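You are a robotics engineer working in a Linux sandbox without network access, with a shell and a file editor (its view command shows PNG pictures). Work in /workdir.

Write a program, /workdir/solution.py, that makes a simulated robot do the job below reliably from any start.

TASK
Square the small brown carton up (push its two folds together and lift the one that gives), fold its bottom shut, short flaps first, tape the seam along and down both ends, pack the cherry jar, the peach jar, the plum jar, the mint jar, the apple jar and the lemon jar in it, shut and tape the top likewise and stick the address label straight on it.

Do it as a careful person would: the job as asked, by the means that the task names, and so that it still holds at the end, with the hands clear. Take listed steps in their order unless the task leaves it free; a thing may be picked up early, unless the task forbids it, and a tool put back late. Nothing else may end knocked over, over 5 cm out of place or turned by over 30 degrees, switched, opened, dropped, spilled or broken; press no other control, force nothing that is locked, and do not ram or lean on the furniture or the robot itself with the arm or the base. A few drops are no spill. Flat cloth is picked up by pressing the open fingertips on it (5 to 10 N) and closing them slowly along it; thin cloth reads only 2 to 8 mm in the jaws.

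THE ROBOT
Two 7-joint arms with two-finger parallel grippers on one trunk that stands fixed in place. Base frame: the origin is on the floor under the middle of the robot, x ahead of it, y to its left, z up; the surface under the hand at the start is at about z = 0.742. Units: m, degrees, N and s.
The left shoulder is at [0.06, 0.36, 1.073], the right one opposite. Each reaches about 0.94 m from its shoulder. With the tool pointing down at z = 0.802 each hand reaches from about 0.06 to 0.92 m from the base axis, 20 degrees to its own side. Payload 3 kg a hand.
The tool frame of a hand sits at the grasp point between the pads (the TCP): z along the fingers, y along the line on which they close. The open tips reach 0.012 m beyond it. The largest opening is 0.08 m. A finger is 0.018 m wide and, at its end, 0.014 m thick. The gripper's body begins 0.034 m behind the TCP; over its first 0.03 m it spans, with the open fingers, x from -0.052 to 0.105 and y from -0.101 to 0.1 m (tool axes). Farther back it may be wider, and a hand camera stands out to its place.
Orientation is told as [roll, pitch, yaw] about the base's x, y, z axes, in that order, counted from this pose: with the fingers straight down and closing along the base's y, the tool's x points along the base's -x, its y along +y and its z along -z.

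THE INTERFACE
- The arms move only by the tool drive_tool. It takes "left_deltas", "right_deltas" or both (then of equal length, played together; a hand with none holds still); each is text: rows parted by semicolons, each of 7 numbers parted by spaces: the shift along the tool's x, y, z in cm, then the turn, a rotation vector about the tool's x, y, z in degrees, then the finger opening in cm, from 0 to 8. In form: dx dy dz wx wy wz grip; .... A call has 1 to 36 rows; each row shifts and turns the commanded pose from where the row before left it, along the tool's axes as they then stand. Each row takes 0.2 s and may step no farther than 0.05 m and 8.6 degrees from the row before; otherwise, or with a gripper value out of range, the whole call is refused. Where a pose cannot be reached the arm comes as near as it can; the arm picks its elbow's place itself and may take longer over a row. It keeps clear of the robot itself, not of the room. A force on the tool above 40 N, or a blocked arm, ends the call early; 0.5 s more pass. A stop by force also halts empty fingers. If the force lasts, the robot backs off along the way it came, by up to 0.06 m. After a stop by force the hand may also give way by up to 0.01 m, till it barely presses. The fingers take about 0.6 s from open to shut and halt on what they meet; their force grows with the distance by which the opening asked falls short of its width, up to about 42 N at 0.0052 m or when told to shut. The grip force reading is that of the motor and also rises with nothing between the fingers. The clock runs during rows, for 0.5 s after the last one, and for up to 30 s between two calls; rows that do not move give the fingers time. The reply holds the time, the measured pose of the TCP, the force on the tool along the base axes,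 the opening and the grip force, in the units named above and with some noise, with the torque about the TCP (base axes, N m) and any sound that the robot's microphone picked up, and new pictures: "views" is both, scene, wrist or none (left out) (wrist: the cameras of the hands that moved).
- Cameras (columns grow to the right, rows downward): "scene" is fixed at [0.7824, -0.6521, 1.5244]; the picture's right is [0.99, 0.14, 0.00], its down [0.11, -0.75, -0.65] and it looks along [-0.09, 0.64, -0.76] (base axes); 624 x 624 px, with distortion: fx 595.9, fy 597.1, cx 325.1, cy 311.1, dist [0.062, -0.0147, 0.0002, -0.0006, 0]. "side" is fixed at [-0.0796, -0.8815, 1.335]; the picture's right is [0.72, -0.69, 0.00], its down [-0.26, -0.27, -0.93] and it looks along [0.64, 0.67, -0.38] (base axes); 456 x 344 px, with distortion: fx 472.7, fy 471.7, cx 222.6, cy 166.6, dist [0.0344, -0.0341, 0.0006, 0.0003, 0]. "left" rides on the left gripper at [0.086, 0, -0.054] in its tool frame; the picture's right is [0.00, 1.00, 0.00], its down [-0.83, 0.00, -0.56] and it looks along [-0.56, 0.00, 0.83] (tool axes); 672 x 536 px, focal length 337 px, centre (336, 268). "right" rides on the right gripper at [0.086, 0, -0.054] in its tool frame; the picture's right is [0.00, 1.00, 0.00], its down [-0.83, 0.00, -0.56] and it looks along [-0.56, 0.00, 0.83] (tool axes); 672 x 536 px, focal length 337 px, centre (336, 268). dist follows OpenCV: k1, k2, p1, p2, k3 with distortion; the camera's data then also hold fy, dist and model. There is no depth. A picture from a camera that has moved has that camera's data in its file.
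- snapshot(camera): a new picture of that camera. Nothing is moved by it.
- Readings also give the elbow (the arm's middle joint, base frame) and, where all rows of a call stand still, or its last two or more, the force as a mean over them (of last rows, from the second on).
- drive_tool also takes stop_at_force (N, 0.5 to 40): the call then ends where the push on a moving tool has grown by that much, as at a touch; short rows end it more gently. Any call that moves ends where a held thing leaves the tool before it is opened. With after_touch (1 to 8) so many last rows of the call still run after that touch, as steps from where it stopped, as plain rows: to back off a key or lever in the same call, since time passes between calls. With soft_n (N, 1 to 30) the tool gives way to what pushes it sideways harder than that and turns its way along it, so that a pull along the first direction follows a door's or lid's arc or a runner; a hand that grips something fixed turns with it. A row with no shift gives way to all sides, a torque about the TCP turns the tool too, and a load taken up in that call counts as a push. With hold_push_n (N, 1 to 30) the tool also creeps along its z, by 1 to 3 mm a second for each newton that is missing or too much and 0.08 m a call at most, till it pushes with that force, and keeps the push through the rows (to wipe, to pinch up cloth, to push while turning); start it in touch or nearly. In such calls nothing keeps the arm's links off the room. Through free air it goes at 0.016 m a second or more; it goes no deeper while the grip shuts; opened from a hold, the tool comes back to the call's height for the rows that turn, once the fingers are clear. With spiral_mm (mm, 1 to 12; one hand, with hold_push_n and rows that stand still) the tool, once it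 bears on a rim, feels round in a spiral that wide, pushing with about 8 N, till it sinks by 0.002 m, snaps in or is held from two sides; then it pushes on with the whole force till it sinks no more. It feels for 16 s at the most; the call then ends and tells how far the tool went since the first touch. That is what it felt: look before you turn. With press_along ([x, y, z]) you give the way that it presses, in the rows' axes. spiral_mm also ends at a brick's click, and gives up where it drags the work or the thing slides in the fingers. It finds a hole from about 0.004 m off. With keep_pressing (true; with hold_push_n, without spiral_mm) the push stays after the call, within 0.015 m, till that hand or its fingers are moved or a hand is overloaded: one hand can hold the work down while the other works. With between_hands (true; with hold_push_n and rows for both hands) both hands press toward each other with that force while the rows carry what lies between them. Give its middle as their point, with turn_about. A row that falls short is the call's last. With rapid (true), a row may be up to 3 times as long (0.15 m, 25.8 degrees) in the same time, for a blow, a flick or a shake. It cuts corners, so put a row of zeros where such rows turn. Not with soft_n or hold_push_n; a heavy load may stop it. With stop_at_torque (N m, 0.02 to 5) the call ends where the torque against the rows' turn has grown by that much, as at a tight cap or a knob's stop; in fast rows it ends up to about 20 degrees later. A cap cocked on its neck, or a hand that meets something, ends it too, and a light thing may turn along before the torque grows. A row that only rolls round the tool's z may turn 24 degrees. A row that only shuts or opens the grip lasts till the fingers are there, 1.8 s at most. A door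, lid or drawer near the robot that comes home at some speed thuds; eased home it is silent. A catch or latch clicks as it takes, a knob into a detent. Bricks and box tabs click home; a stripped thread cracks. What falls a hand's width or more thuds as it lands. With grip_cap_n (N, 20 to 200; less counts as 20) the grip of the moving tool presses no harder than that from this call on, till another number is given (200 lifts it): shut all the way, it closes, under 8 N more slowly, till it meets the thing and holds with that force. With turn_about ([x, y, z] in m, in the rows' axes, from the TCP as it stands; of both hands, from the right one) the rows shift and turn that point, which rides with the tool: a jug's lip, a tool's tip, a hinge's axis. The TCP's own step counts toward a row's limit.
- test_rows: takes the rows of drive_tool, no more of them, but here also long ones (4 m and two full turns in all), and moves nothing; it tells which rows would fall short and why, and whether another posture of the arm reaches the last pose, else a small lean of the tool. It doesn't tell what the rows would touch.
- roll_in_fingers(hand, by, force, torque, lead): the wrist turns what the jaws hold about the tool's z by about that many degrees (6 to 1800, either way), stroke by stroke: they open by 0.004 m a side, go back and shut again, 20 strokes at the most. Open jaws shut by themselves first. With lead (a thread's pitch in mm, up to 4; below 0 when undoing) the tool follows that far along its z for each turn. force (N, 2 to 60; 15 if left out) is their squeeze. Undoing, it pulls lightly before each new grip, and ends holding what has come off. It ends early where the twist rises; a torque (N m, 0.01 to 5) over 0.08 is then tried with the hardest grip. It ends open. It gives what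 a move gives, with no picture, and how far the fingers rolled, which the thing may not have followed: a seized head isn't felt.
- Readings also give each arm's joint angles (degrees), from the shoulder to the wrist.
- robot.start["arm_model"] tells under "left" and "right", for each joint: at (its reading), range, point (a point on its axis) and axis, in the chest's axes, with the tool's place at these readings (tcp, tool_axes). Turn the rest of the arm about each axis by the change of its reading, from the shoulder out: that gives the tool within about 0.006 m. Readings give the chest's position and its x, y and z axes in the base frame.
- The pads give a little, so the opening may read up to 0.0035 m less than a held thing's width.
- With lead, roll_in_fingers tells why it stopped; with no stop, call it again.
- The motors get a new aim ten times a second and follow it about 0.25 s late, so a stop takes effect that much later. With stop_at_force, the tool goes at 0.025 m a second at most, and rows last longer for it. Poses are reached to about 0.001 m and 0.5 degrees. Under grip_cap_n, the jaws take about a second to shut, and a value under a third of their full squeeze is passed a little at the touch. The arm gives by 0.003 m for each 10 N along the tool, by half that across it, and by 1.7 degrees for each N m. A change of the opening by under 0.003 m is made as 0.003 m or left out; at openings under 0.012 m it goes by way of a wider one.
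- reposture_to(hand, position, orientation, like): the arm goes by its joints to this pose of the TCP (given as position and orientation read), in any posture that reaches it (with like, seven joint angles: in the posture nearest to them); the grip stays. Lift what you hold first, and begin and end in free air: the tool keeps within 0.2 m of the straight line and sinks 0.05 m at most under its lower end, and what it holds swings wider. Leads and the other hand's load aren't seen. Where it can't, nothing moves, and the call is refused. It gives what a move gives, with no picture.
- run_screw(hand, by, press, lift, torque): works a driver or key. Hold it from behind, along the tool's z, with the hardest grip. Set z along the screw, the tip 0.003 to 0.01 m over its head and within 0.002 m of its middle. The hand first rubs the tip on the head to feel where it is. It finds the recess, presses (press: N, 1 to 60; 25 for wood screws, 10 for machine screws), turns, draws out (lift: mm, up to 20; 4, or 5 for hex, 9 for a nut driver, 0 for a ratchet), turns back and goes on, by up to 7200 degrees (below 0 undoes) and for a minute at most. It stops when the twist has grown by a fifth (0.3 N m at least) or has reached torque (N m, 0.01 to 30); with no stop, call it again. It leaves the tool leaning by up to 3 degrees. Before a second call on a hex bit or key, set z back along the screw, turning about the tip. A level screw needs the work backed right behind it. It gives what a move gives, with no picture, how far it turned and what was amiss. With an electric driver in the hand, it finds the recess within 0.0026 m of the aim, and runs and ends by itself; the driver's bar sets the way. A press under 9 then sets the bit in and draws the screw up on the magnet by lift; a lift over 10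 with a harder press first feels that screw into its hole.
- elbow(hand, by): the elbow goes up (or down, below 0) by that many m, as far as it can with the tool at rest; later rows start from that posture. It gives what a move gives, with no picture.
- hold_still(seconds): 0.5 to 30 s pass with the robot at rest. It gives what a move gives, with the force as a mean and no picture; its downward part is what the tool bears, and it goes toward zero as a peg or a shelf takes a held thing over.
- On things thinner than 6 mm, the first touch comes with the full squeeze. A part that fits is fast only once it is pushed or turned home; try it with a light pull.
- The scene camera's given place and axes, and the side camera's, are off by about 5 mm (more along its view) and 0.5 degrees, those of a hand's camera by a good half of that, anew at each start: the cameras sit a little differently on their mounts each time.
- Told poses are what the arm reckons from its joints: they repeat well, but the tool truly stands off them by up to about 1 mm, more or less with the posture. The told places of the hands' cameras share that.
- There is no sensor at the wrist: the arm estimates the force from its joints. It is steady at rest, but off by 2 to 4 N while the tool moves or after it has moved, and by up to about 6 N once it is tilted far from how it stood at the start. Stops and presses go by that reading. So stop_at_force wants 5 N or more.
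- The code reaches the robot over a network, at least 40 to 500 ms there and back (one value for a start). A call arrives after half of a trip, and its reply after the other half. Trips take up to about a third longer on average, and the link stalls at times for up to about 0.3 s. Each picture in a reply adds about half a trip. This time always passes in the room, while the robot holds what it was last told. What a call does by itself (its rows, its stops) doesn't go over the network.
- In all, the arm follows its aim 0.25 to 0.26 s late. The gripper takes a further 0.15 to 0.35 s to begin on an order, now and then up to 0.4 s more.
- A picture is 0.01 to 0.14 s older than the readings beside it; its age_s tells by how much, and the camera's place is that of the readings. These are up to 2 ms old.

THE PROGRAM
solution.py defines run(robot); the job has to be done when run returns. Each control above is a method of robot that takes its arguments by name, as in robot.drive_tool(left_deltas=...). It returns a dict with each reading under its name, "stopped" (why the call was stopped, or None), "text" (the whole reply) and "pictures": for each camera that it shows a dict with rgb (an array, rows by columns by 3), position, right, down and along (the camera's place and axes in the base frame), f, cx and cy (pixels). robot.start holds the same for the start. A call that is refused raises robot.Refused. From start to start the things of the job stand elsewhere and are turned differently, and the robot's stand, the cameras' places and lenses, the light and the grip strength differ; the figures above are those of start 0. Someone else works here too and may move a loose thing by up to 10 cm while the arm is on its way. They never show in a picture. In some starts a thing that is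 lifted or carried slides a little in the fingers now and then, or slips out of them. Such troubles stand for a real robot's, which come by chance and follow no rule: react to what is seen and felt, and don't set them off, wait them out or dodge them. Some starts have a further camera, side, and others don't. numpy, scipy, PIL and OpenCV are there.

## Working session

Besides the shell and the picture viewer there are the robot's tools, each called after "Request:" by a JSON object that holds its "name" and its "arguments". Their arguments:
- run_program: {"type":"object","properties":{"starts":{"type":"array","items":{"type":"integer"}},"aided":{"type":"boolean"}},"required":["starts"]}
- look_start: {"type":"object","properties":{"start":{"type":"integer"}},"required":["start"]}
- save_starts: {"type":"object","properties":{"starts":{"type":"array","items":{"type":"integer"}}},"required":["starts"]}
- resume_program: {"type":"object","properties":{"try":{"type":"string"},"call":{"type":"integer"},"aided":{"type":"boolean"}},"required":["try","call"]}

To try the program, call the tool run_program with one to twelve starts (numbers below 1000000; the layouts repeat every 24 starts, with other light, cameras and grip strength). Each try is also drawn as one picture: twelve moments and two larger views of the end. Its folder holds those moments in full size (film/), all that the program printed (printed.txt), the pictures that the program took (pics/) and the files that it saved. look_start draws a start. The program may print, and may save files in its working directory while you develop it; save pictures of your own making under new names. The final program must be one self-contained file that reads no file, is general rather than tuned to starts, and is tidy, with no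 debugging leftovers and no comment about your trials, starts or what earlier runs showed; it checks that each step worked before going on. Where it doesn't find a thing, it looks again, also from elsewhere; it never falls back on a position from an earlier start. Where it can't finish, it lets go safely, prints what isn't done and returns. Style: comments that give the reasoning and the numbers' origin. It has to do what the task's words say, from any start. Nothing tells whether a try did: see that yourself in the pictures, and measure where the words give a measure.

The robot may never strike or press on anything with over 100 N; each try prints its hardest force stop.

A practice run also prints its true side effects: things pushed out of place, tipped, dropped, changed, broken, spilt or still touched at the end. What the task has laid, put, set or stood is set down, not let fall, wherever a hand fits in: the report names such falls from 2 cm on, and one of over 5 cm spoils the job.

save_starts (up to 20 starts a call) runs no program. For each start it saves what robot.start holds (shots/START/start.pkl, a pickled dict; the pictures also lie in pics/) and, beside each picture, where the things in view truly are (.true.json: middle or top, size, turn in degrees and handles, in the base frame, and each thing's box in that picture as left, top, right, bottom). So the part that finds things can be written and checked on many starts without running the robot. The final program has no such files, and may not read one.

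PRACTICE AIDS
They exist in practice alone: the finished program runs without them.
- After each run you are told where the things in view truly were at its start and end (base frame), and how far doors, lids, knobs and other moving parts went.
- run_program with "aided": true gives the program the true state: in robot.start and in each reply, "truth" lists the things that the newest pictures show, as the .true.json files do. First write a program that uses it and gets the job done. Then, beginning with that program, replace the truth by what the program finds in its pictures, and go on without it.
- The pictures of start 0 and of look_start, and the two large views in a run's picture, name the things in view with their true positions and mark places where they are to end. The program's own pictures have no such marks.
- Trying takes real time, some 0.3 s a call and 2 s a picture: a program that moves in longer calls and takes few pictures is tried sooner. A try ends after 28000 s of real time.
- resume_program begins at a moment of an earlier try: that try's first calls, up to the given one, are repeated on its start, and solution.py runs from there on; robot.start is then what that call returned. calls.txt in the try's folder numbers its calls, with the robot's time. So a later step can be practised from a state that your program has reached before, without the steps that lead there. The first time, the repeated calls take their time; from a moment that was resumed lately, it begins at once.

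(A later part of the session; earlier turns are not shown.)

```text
truly, parts that move: small brown carton left bottom flap turns from 90 (shut) to 0 (open) degrees: 0 at the start, 0 to 111.3 on the way, 89.7 at the end; small brown carton front bottom flap turns from 90 (shut) to 0 (open) degrees: 0 at the start, -158.9 to 90.3 on the way, 90 at the end; small brown carton right bottom flap turns from 90 (shut) to 0 (open) degrees: -0 at the start, -0 to 109 on the way, 89.7 at the end; small brown carton back bottom flap turns from 90 (shut) to 0 (open) degrees: 0 at the start, -141.8 to 90.3 on the way, 90 at the end; small brown carton right wall turns from 90 (shut) to 0 (open) degrees: 2 at the start, 2 to 135 on the way, 89.6 at the end; small brown carton left wall turns from 90 (shut) to 0 (open) degrees: 2 at the start, 2 to 135 on the way, 89.6 at the end; small brown carton back wall turns from 90 (shut) to 0 (open) degrees: 178 at the start, 45 to 178 on the way, 90.4 at the end; small brown carton left top flap turns from 90 (shut) to 0 (open) degrees: 0 at the start, -1 to 102 on the way, 90 at the end

start 18: the program ran to its end; ended at 465 s after 253 calls; force stops 1, the hardest at 46 N; side effects: none; picture: runs/061_start18/film.png
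truly, at the start (base frame, m): small brown carton middle [0.71, 0.195, 0.744], turned -90.0 degrees; cherry jar middle [0.604, 0.365, 0.77], turned 150.0 degrees; small brown carton inside top [0.67, 0.195, 0.82], turned -90.0 degrees; peach jar middle [0.727, 0.365, 0.77], turned -98.0 degrees; plum jar middle [0.809, 0.365, 0.77], turned -91.0 degrees; mint jar middle [0.887, -0.178, 0.77], turned 158.0 degrees; apple jar middle [0.645, -0.244, 0.77], turned 108.0 degrees; lemon jar middle [0.569, -0.163, 0.77], turned 123.0 degrees; address label middle [0.76, -0.245, 0.817], turned -90.0 degrees; small brown carton right bottom flap middle [0.63, 0.015, 0.746], turned to -0.0 degrees (shut 90.0, open 0.0); small brown carton back bottom flap middle [0.626, 0.045, 0.753], turned to 0.0 degrees (shut 90.0, open 0.0); small brown carton left bottom flap middle [0.63, 0.225, 0.75], turned to 0.0 degrees (shut 90.0, open 0.0); small brown carton left wall middle [0.71, 0.225, 0.75], turned to 2.0 degrees (shut 90.0, open 0.0); small brown carton front bottom flap middle [0.626, 0.195, 0.744], turned to 0.0 degrees (shut 90.0, open 0.0); small brown carton right wall middle [0.71, 0.014, 0.746], turned to 2.0 degrees (shut 90.0, open 0.0); small brown carton left top flap middle [0.79, 0.225, 0.75], turned to 0.0 degrees (shut 90.0, open 0.0)
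truly, at the end (base frame, m): small brown carton middle [0.667, -0.018, 0.789], turned -163.0 degrees; cherry jar middle [0.591, 0.51, 0.77], turned 143.0 degrees; small brown carton inside top [0.645, 0.056, 0.75], turned -163.0 degrees; peach jar middle [0.591, 0.58, 0.77], turned -68.0 degrees; plum jar middle [0.662, 0.549, 0.77], turned -74.0 degrees; mint jar middle [0.778, -0.117, 0.77], turned 127.0 degrees; apple jar middle [0.645, -0.244, 0.77], turned 108.0 degrees; lemon jar middle [0.589, -0.29, 0.77], turned 109.0 degrees; address label middle [0.76, -0.245, 0.817], turned -90.0 degrees; small brown carton left top flap middle [0.736, 0.083, 0.868], turned to 16.7 degrees (shut 90.0, open 0.0); small brown carton back top flap middle [0.62, 0.13, 0.873], turned to -1.4 degrees (shut 90.0, open 0.0); small brown carton left wall middle [0.746, 0.086, 0.789], turned to 88.9 degrees (shut 90.0, open 0.0); small brown carton front top flap middle [0.667, -0.017, 0.873], turned to 1.4 degrees (shut 90.0, open 0.0); small brown carton back wall middle [0.621, 0.129, 0.789], turned to 91.1 degrees (shut 90.0, open 0.0); small brown carton left bottom flap middle [0.71, 0.075, 0.748], turned to 89.9 degrees (shut 90.0, open 0.0); small brown carton back bottom flap middle [0.632, 0.092, 0.744], turned to 90.2 degrees (shut 90.0, open 0.0)
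truly, parts that move: small brown carton right bottom flap turns from 90 (shut) to 0 (open) degrees: -0 at the start, -0 to 109.4 on the way, 89.9 at the end; small brown carton back bottom flap turns from 90 (shut) to 0 (open) degrees: 0 at the start, -145 to 90.3 on the way, 90.2 at the end; small brown carton left bottom flap turns from 90 (shut) to 0 (open) degrees: 0 at the start, 0 to 109.5 on the way, 89.9 at the end; small brown carton left wall turns from 90 (shut) to 0 (open) degrees: 2 at the start, 2 to 135 on the way, 88.9 at the end; small brown carton front bottom flap turns from 90 (shut) to 0 (open) degrees: 0 at the start, -154.3 to 90.3 on the way, 90.2 at the end; small brown carton right wall turns from 90 (shut) to 0 (open) degrees: 2 at the start, 2 to 135 on the way, 88.9 at the end; small brown carton left top flap turns from 90 (shut) to 0 (open) degrees: 0 at the start, -1.1 to 16.7 on the way, 16.7 at the end; small brown carton right top flap turns from 90 (shut) to 0 (open) degrees: -0 at the start, -0 to 0.7 on the way, 0.7 at the end

start 19: the program ran to its end; ended at 850 s after 491 calls; force stops 0; side effects: none; picture: runs/061_start19/film.png
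truly, at the start (base frame, m): cherry jar middle [0.656, 0.253, 0.77], turned 75.0 degrees; small brown carton inside top [0.62, 0.082, 0.82], turned -93.0 degrees; peach jar middle [0.755, 0.27, 0.77], turned -137.0 degrees; plum jar middle [0.895, 0.249, 0.77], turned 172.0 degrees; mint jar middle [0.591, -0.202, 0.77], turned -74.0 degrees; apple jar middle [0.689, -0.201, 0.77], turned 47.0 degrees; lemon jar middle [0.779, -0.286, 0.77], turned -161.0 degrees; address label middle [0.892, -0.333, 0.817], turned -64.0 degrees; small brown carton left bottom flap middle [0.581, 0.114, 0.75], turned to 0.0 degrees (shut 90.0, open 0.0); small brown carton front bottom flap middle [0.576, 0.085, 0.744], turned to 0.0 degrees (shut 90.0, open 0.0); small brown carton right wall middle [0.649, -0.1, 0.746], turned to 2.0 degrees (shut 90.0, open 0.0); small brown carton right bottom flap middle [0.569, -0.095, 0.746], turned to -0.0 degrees (shut 90.0, open 0.0); small brown carton right top flap middle [0.729, -0.105, 0.746], turned to -0.0 degrees (shut 90.0, open 0.0); small brown carton back wall middle [0.651, -0.07, 0.753], turned to 178.0 degrees (shut 90.0, open 0.0); small brown carton left wall middle [0.661, 0.11, 0.75], turned to 2.0 degrees (shut 90.0, open 0.0); small brown carton back bottom flap middle [0.567, -0.065, 0.753], turned to 0.0 degrees (shut 90.0, open 0.0)
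truly, at the end (base frame, m): small brown carton middle [0.632, -0.043, 0.789], turned -160.0 degrees; cherry jar middle [0.617, 0.003, 0.773], turned 93.0 degrees; small brown carton inside top [0.605, 0.029, 0.75], turned -160.0 degrees; peach jar middle [0.598, 0.053, 0.773], turned -160.0 degrees; plum jar middle [0.637, 0.093, 0.777], turned -36.0 degrees; mint jar middle [0.659, 0.032, 0.777], turned -108.0 degrees; apple jar middle [0.575, -0.037, 0.777], turned -169.0 degrees; lemon jar middle [0.553, 0.025, 0.777], turned 34.0 degrees; address label middle [0.62, -0.001, 0.837], turned -70.0 degrees; small brown carton back top flap middle [0.593, 0.066, 0.835], turned to 90.2 degrees (shut 90.0, open 0.0); small brown carton back wall middle [0.579, 0.102, 0.789], turned to 89.8 degrees (shut 90.0, open 0.0); small brown carton left top flap middle [0.67, 0.053, 0.831], turned to 89.9 degrees (shut 90.0, open 0.0); red tape gun middle [0.797, 0.426, 0.771], turned -10.0 degrees; small brown carton right top flap middle [0.541, 0.006, 0.831], turned to 89.9 degrees (shut 90.0, open 0.0); small brown carton front top flap middle [0.619, -0.007, 0.835], turned to 90.2 degrees (shut 90.0, open 0.0)
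truly, parts that move: small brown carton left bottom flap turns from 90 (shut) to 0 (open) degrees: 0 at the start, 0 to 109.6 on the way, 89.7 at the end; small brown carton front bottom flap turns from 90 (shut) to 0 (open) degrees: 0 at the start, -150.1 to 90.3 on the way, 90 at the end; small brown carton right wall turns from 90 (shut) to 0 (open) degrees: 2 at the start, 2 to 135 on the way, 90.2 at the end; small brown carton right bottom flap turns from 90 (shut) to 0 (open) degrees: -0 at the start, -0 to 108 on the way, 89.7 at the end; small brown carton right top flap turns from 90 (shut) to 0 (open) degrees: -0 at the start, -0 to 103.7 on the way, 89.9 at the end; small brown carton back wall turns from 90 (shut) to 0 (open) degrees: 178 at the start, 45 to 178 on the way, 89.8 at the end; small brown carton left wall turns from 90 (shut) to 0 (open) degrees: 2 at the start, 2 to 135 on the way, 90.2 at the end; small brown carton back bottom flap turns from 90 (shut) to 0 (open) degrees: 0 at the start, -147.7 to 90.3 on the way, 90 at the end

start 20: the program ran to its end; ended at 347 s after 192 calls; force stops 0; side effects: gift carton back bottom is still touched; gift carton front bottom is still touched; gift gun is still touched; picture: runs/061_start20/film.png
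truly, at the start (base frame, m): cherry jar middle [0.628, 0.261, 0.77], turned 161.0 degrees; small brown carton inside top [0.679, 0.086, 0.82], turned -97.0 degrees; peach jar middle [0.729, 0.295, 0.77], turned -90.0 degrees; plum jar middle [0.823, 0.292, 0.77], turned -84.0 degrees; mint jar middle [0.674, -0.364, 0.77], turned 160.0 degrees; apple jar middle [0.633, -0.207, 0.77], turned 70.0 degrees; lemon jar middle [0.755, -0.215, 0.77], turned -62.0 degrees; address label middle [0.757, -0.335, 0.817], turned -90.0 degrees; label feeder middle [0.783, -0.335, 0.779], turned -90.0 degrees; small brown carton left bottom flap middle [0.643, 0.121, 0.75], turned to 0.0 degrees (shut 90.0, open 0.0); small brown carton front bottom flap middle [0.636, 0.091, 0.744], turned to 0.0 degrees (shut 90.0, open 0.0); small brown carton right wall middle [0.697, -0.098, 0.746], turned to 2.0 degrees (shut 90.0, open 0.0); small brown carton right bottom flap middle [0.618, -0.088, 0.746], turned to -0.0 degrees (shut 90.0, open 0.0); small brown carton back wall middle [0.701, -0.068, 0.753], turned to 178.0 degrees (shut 90.0, open 0.0); small brown carton back bottom flap middle [0.618, -0.058, 0.753], turned to 0.0 degrees (shut 90.0, open 0.0); small brown carton right top flap middle [0.777, -0.107, 0.746], turned to -0.0 degrees (shut 90.0, open 0.0)
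truly, at the end (base frame, m): small brown carton middle [0.638, -0.044, 0.863], turned 17.0 degrees; cherry jar middle [0.592, 0.232, 0.77], turned 157.0 degrees; small brown carton inside top [0.615, 0.029, 0.903], turned 17.0 degrees; peach jar middle [0.593, 0.302, 0.77], turned -128.0 degrees; plum jar middle [0.823, 0.292, 0.77], turned -84.0 degrees; mint jar middle [0.674, -0.364, 0.77], turned 160.0 degrees; apple jar middle [0.592, -0.238, 0.77], turned 68.0 degrees; lemon jar middle [0.755, -0.215, 0.77], turned -62.0 degrees; address label middle [0.757, -0.335, 0.817], turned -90.0 degrees; small brown carton front bottom flap middle [0.627, -0.007, 0.909], turned to 90.3 degrees (shut 90.0, open 0.0); small brown carton right bottom flap middle [0.68, 0.049, 0.905], turned to 90.0 degrees (shut 90.0, open 0.0); small brown carton back bottom flap middle [0.602, 0.066, 0.909], turned to 90.3 degrees (shut 90.0, open 0.0); red tape gun middle [0.512, -0.031, 1.077], turned -90.0 degrees; small brown carton left bottom flap middle [0.549, 0.009, 0.905], turned to 90.0 degrees (shut 90.0, open 0.0); small brown carton right wall middle [0.717, 0.061, 0.863], turned to 90.4 degrees (shut 90.0, open 0.0); small brown carton back wall middle [0.591, 0.102, 0.863], turned to 89.6 degrees (shut 90.0, open 0.0)
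truly, parts that move: small brown carton left bottom flap turns from 90 (shut) to 0 (open) degrees: 0 at the start, 0 to 109.6 on the way, 90 at the end; small brown carton front bottom flap turns from 90 (shut) to 0 (open) degrees: 0 at the start, -152.2 to 90.3 on the way, 90.3 at the end; small brown carton right wall turns from 90 (shut) to 0 (open) degrees: 2 at the start, 2 to 135 on the way, 90.4 at the end; small brown carton right bottom flap turns from 90 (shut) to 0 (open) degrees: -0 at the start, -0 to 109.3 on the way, 90 at the end; small brown carton back wall turns from 90 (shut) to 0 (open) degrees: 178 at the start, 45 to 178 on the way, 89.6 at the end; small brown carton back bottom flap turns from 90 (shut) to 0 (open) degrees: 0 at the start, -146.4 to 90.3 on the way, 90.3 at the end; small brown carton right top flap turns from 90 (shut) to 0 (open) degrees: -0 at the start, -0 to 0.9 on the way, 0.9 at the end; small brown carton left wall turns from 90 (shut) to 0 (open) degrees: 2 at the start, 2 to 135 on the way, 90.3 at the end

start 21: the program ran to its end; ended at 35 s after 25 calls; force stops 0; side effects: none; picture: runs/061_start21/film.png
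truly, at the start (base frame, m): small brown carton middle [0.71, 0.195, 0.744], turned -90.0 degrees; cherry jar middle [0.625, 0.345, 0.77], turned -127.0 degrees; small brown carton inside top [0.67, 0.195, 0.82], turned -90.0 degrees; peach jar middle [0.727, 0.365, 0.77], turned -98.0 degrees; plum jar middle [0.809, 0.365, 0.77], turned -91.0 degrees; mint jar middle [0.622, -0.149, 0.77], turned 130.0 degrees; apple jar middle [0.613, -0.232, 0.77], turned 102.0 degrees; lemon jar middle [0.731, -0.11, 0.77], turned 94.0 degrees; address label middle [0.76, -0.245, 0.817], turned -90.0 degrees; small brown carton left bottom flap middle [0.63, 0.225, 0.75], turned to 0.0 degrees (shut 90.0, open 0.0); small brown carton front bottom flap middle [0.626, 0.195, 0.744], turned to 0.0 degrees (shut 90.0, open 0.0); label feeder middle [0.786, -0.245, 0.779], turned -90.0 degrees; small brown carton left wall middle [0.71, 0.225, 0.75], turned to 2.0 degrees (shut 90.0, open 0.0); small brown carton left top flap middle [0.79, 0.225, 0.75], turned to 0.0 degrees (shut 90.0, open 0.0); red tape gun middle [0.759, 0.499, 0.771], turned 10.0 degrees; small brown carton front top flap middle [0.794, 0.195, 0.744], turned to 0.0 degrees (shut 90.0, open 0.0)
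truly, at the end (base frame, m): small brown carton middle [0.71, 0.195, 0.744], turned -90.0 degrees; cherry jar middle [0.625, 0.345, 0.77], turned -127.0 degrees; small brown carton inside top [0.67, 0.195, 0.82], turned -90.0 degrees; peach jar middle [0.727, 0.365, 0.77], turned -98.0 degrees; plum jar middle [0.809, 0.365, 0.77], turned -91.0 degrees; mint jar middle [0.697, -0.214, 0.77], turned 134.0 degrees; apple jar middle [0.613, -0.232, 0.77], turned 102.0 degrees; lemon jar middle [0.731, -0.11, 0.77], turned 94.0 degrees; address label middle [0.76, -0.245, 0.817], turned -90.0 degrees; label feeder middle [0.786, -0.245, 0.779], turned -90.0 degrees; small brown carton right bottom flap middle [0.63, 0.015, 0.746], turned to -0.0 degrees (shut 90.0, open 0.0); small brown carton right wall middle [0.71, 0.014, 0.746], turned to 2.0 degrees (shut 90.0, open 0.0); small brown carton back bottom flap middle [0.626, 0.045, 0.753], turned to 0.0 degrees (shut 90.0, open 0.0); small brown carton back wall middle [0.71, 0.045, 0.753], turned to 178.0 degrees (shut 90.0, open 0.0); small brown carton right top flap middle [0.79, 0.015, 0.746], turned to -0.0 degrees (shut 90.0, open 0.0); small brown carton back top flap middle [0.794, 0.045, 0.753], turned to 0.0 degrees (shut 90.0, open 0.0)
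truly, parts that move: small brown carton left bottom flap turns from 90 (shut) to 0 (open) degrees: 0 at the start, 0 to 0 on the way, 0 at the end; small brown carton front bottom flap turns from 90 (shut) to 0 (open) degrees: 0 at the start, 0 to 0 on the way, 0 at the end; small brown carton left wall turns from 90 (shut) to 0 (open) degrees: 2 at the start, 2 to 2 on the way, 2 at the end; small brown carton left top flap turns from 90 (shut) to 0 (open) degrees: 0 at the start, 0 to 0 on the way, 0 at the end; small brown carton front top flap turns from 90 (shut) to 0 (open) degrees: 0 at the start, 0 to 0 on the way, 0 at the end; small brown carton right wall turns from 90 (shut) to 0 (open) degrees: 2 at the start, 2 to 2 on the way, 2 at the end; small brown carton right bottom flap turns from 90 (shut) to 0 (open) degrees: -0 at the start, -0 to -0 on the way, -0 at the end; small brown carton back wall turns from 90 (shut) to 0 (open) degrees: 178 at the start, 178 to 178 on the way, 178 at the end

start 22: the program ran to its end; ended at 416 s after 210 calls; force stops 0; side effects: gift carton back bottom is still touched; gift carton front bottom is still touched; gift gun is still touched; picture: runs/061_start22/film.png
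truly, at the start (base frame, m): cherry jar middle [0.606, 0.252, 0.77], turned -53.0 degrees; small brown carton inside top [0.677, 0.097, 0.82], turned -91.0 degrees; peach jar middle [0.68, 0.242, 0.77], turned -95.0 degrees; plum jar middle [0.764, 0.249, 0.77], turned 76.0 degrees; mint jar middle [0.665, -0.329, 0.77], turned -163.0 degrees; apple jar middle [0.703, -0.209, 0.77], turned -83.0 degrees; lemon jar middle [0.633, -0.226, 0.77], turned -171.0 degrees; address label middle [0.841, -0.287, 0.817], turned -96.0 degrees; small brown carton left bottom flap middle [0.638, 0.128, 0.75], turned to 0.0 degrees (shut 90.0, open 0.0); small brown carton front bottom flap middle [0.633, 0.098, 0.744], turned to 0.0 degrees (shut 90.0, open 0.0); small brown carton left wall middle [0.718, 0.126, 0.75], turned to 2.0 degrees (shut 90.0, open 0.0); small brown carton right bottom flap middle [0.634, -0.082, 0.746], turned to -0.0 degrees (shut 90.0, open 0.0); small brown carton back bottom flap middle [0.63, -0.052, 0.753], turned to 0.0 degrees (shut 90.0, open 0.0); small brown carton right wall middle [0.714, -0.084, 0.746], turned to 2.0 degrees (shut 90.0, open 0.0); label feeder middle [0.867, -0.289, 0.779], turned -96.0 degrees; small brown carton back wall middle [0.714, -0.054, 0.753], turned to 178.0 degrees (shut 90.0, open 0.0)
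truly, at the end (base frame, m): small brown carton middle [0.633, -0.041, 0.863], turned 19.0 degrees; cherry jar middle [0.592, 0.312, 0.77], turned -53.0 degrees; small brown carton inside top [0.608, 0.031, 0.903], turned 19.0 degrees; peach jar middle [0.592, 0.482, 0.77], turned -26.0 degrees; plum jar middle [0.642, 0.363, 0.77], turned 131.0 degrees; mint jar middle [0.665, -0.329, 0.77], turned -163.0 degrees; apple jar middle [0.59, -0.288, 0.77], turned -89.0 degrees; lemon jar middle [0.633, -0.226, 0.77], turned -171.0 degrees; address label middle [0.841, -0.287, 0.817], turned -96.0 degrees; small brown carton right bottom flap middle [0.673, 0.054, 0.905], turned to 90.0 degrees (shut 90.0, open 0.0); small brown carton front bottom flap middle [0.621, -0.005, 0.909], turned to 90.3 degrees (shut 90.0, open 0.0); small brown carton back bottom flap middle [0.596, 0.068, 0.909], turned to 90.3 degrees (shut 90.0, open 0.0); red tape gun middle [0.497, -0.029, 1.074], turned -91.0 degrees; small brown carton left bottom flap middle [0.544, 0.009, 0.905], turned to 90.0 degrees (shut 90.0, open 0.0); small brown carton right wall middle [0.71, 0.067, 0.863], turned to 89.5 degrees (shut 90.0, open 0.0); small brown carton back wall middle [0.584, 0.104, 0.863], turned to 90.5 degrees (shut 90.0, open 0.0)
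truly, parts that move: small brown carton left bottom flap turns from 90 (shut) to 0 (open) degrees: 0 at the start, 0 to 110.1 on the way, 90 at the end; small brown carton front bottom flap turns from 90 (shut) to 0 (open) degrees: 0 at the start, -150.4 to 90.3 on the way, 90.3 at the end; small brown carton left wall turns from 90 (shut) to 0 (open) degrees: 2 at the start, 2 to 135 on the way, 89.4 at the end; small brown carton right bottom flap turns from 90 (shut) to 0 (open) degrees: -0 at the start, -0 to 108.6 on the way, 90 at the end; small brown carton back bottom flap turns from 90 (shut) to 0 (open) degrees: 0 at the start, -148.3 to 90.3 on the way, 90.3 at the end; small brown carton right wall turns from 90 (shut) to 0 (open) degrees: 2 at the start, 2 to 135 on the way, 89.5 at the end; small brown carton back wall turns from 90 (shut) to 0 (open) degrees: 178 at the start, 45 to 178 on the way, 90.5 at the end; small brown carton left top flap turns from 90 (shut) to 0 (open) degrees: 0 at the start, -1.3 to 0 on the way, -1.3 at the end

start 23: the program ran to its end; ended at 362 s after 209 calls; force stops 0; side effects: gift carton back bottom is still touched; gift carton front bottom is still touched; gift gun is still touched; picture: runs/061_start23/film.png
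truly, at the start (base frame, m): small brown carton middle [0.71, 0.095, 0.744], turned -90.0 degrees; cherry jar middle [0.607, 0.237, 0.77], turned -176.0 degrees; small brown carton inside top [0.67, 0.095, 0.82], turned -90.0 degrees; peach jar middle [0.727, 0.265, 0.77], turned -98.0 degrees; plum jar middle [0.809, 0.265, 0.77], turned -91.0 degrees; mint jar middle [0.635, -0.288, 0.77], turned -60.0 degrees; apple jar middle [0.727, -0.23, 0.77], turned -77.0 degrees; lemon jar middle [0.809, -0.23, 0.77], turned -100.0 degrees; address label middle [0.76, -0.345, 0.817], turned -90.0 degrees; label feeder middle [0.786, -0.345, 0.779], turned -90.0 degrees; small brown carton right bottom flap middle [0.63, -0.085, 0.746], turned to -0.0 degrees (shut 90.0, open 0.0); small brown carton right wall middle [0.71, -0.086, 0.746], turned to 2.0 degrees (shut 90.0, open 0.0); small brown carton back bottom flap middle [0.626, -0.055, 0.753], turned to 0.0 degrees (shut 90.0, open 0.0); small brown carton back wall middle [0.71, -0.055, 0.753], turned to 178.0 degrees (shut 90.0, open 0.0); small brown carton left bottom flap middle [0.63, 0.125, 0.75], turned to 0.0 degrees (shut 90.0, open 0.0); small brown carton right top flap middle [0.79, -0.085, 0.746], turned to -0.0 degrees (shut 90.0, open 0.0)
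truly, at the end (base frame, m): small brown carton middle [0.628, -0.051, 0.863], turned 17.0 degrees; cherry jar middle [0.591, 0.412, 0.77], turned -173.0 degrees; small brown carton inside top [0.605, 0.023, 0.903], turned 17.0 degrees; peach jar middle [0.591, 0.481, 0.77], turned -47.0 degrees; plum jar middle [0.66, 0.451, 0.77], turned -75.0 degrees; mint jar middle [0.635, -0.288, 0.77], turned -60.0 degrees; apple jar middle [0.59, -0.228, 0.77], turned -71.0 degrees; lemon jar middle [0.809, -0.23, 0.77], turned -100.0 degrees; address label middle [0.76, -0.345, 0.817], turned -90.0 degrees; small brown carton right bottom flap middle [0.671, 0.044, 0.905], turned to 90.0 degrees (shut 90.0, open 0.0); small brown carton front bottom flap middle [0.617, -0.014, 0.909], turned to 90.3 degrees (shut 90.0, open 0.0); small brown carton back bottom flap middle [0.596, 0.06, 0.909], turned to 90.3 degrees (shut 90.0, open 0.0); red tape gun middle [0.494, -0.033, 1.073], turned -95.0 degrees; small brown carton right wall middle [0.708, 0.055, 0.863], turned to 89.2 degrees (shut 90.0, open 0.0); small brown carton left bottom flap middle [0.541, 0.002, 0.905], turned to 90.0 degrees (shut 90.0, open 0.0); small brown carton back wall middle [0.584, 0.097, 0.863], turned to 90.9 degrees (shut 90.0, open 0.0)
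truly, parts that move: small brown carton right bottom flap turns from 90 (shut) to 0 (open) degrees: -0 at the start, -0 to 110.5 on the way, 90 at the end; small brown carton right wall turns from 90 (shut) to 0 (open) degrees: 2 at the start, 2 to 135 on the way, 89.2 at the end; small brown carton back bottom flap turns from 90 (shut) to 0 (open) degrees: 0 at the start, -146 to 90.3 on the way, 90.3 at the end; small brown carton back wall turns from 90 (shut) to 0 (open) degrees: 178 at the start, 45 to 178 on the way, 90.9 at the end; small brown carton left bottom flap turns from 90 (shut) to 0 (open) degrees: 0 at the start, 0 to 108.5 on the way, 90 at the end; small brown carton right top flap turns from 90 (shut) to 0 (open) degrees: -0 at the start, -0 to 0.8 on the way, 0.8 at the end; small brown carton left wall turns from 90 (shut) to 0 (open) degrees: 2 at the start, 2 to 135 on the way, 89.1 at the end; small brown carton left top flap turns from 90 (shut) to 0 (open) degrees: 0 at the start, 0 to 0 on the way, 0 at the end
```

```bash
cd /workdir && ls && wc -l src/* && ./L -s 061 "TROUBLE|CRASH|END"
```

```text
C
D
L
__pycache__
crop.py
devtail.py
ed.py
exp.py
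fake.py
kin.py
lg
lib0.py
lib1.py
lib2.py
log.txt
mk
mont.py
pics
rp
runs
shots
sim.py
solution.py
src
start0
t1.py
t2.py
tr.py
v
vdev.py
vt.py
   98 src/a_base.py
  328 src/b_see.py
  183 src/c_arms.py
   82 src/d_room.py
  112 src/e_poses.py
  709 src/f_job.py
 1512 total
# 061_start12
== END OK t 1032
# 061_start13
== TROUBLE stopped in row 11 (left hand): the force on the tool passed its limit at 48 N (the readings are from after the ['splay:1185', 'both:537', 'together:558', 'note:531']
# 061_start14
== TROUBLE stopped in row 21 (left hand): the force on the tool passed its limit at 40 N (the readings are from after the ['<lambda>:1494', 'fold_shut:1211', 'fold_long_flap:1235', 'go:534', 'together:558', 'note:531']
# 061_start15
== CRASH Traceback (most recent call last):
# 061_start16
== TROUBLE stopped in row 21 (left hand): the force on the tool passed its limit at 40 N (the readings are from after the ['<lambda>:1494', 'fold_shut:1211', 'fold_long_flap:1235', 'go:534', 'together:558', 'note:531']
# 061_start17
== TROUBLE stopped in row 10 (right hand): the force on the tool passed its limit at 40 N (the readings are from after th ['tape:1323', 'lay_strip:1303', 'go:534', 'together:558', 'note:531']
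# 061_start18
== TROUBLE stopped in row 12 (left hand): the force on the tool passed its limit at 46 N (the readings are from after the ['splay:1185', 'both:537', 'together:558', 'note:531']
# 061_start19
== CRASH Traceback (most recent call last):
# 061_start20
== TROUBLE the tape does not take ['tape:1323', 'lay_strip:1298']
# 061_start21
== TROUBLE no way to grip the mint jar ['square_up:1075', 'clear_the_table:975', 'carry:984', 'set_aside:1056', 'take_jar:1027']
# 061_start22
== TROUBLE the tape does not take ['tape:1323', 'lay_strip:1298']
# 061_start23
== TROUBLE the tape does not take ['tape:1323', 'lay_strip:1298']
```

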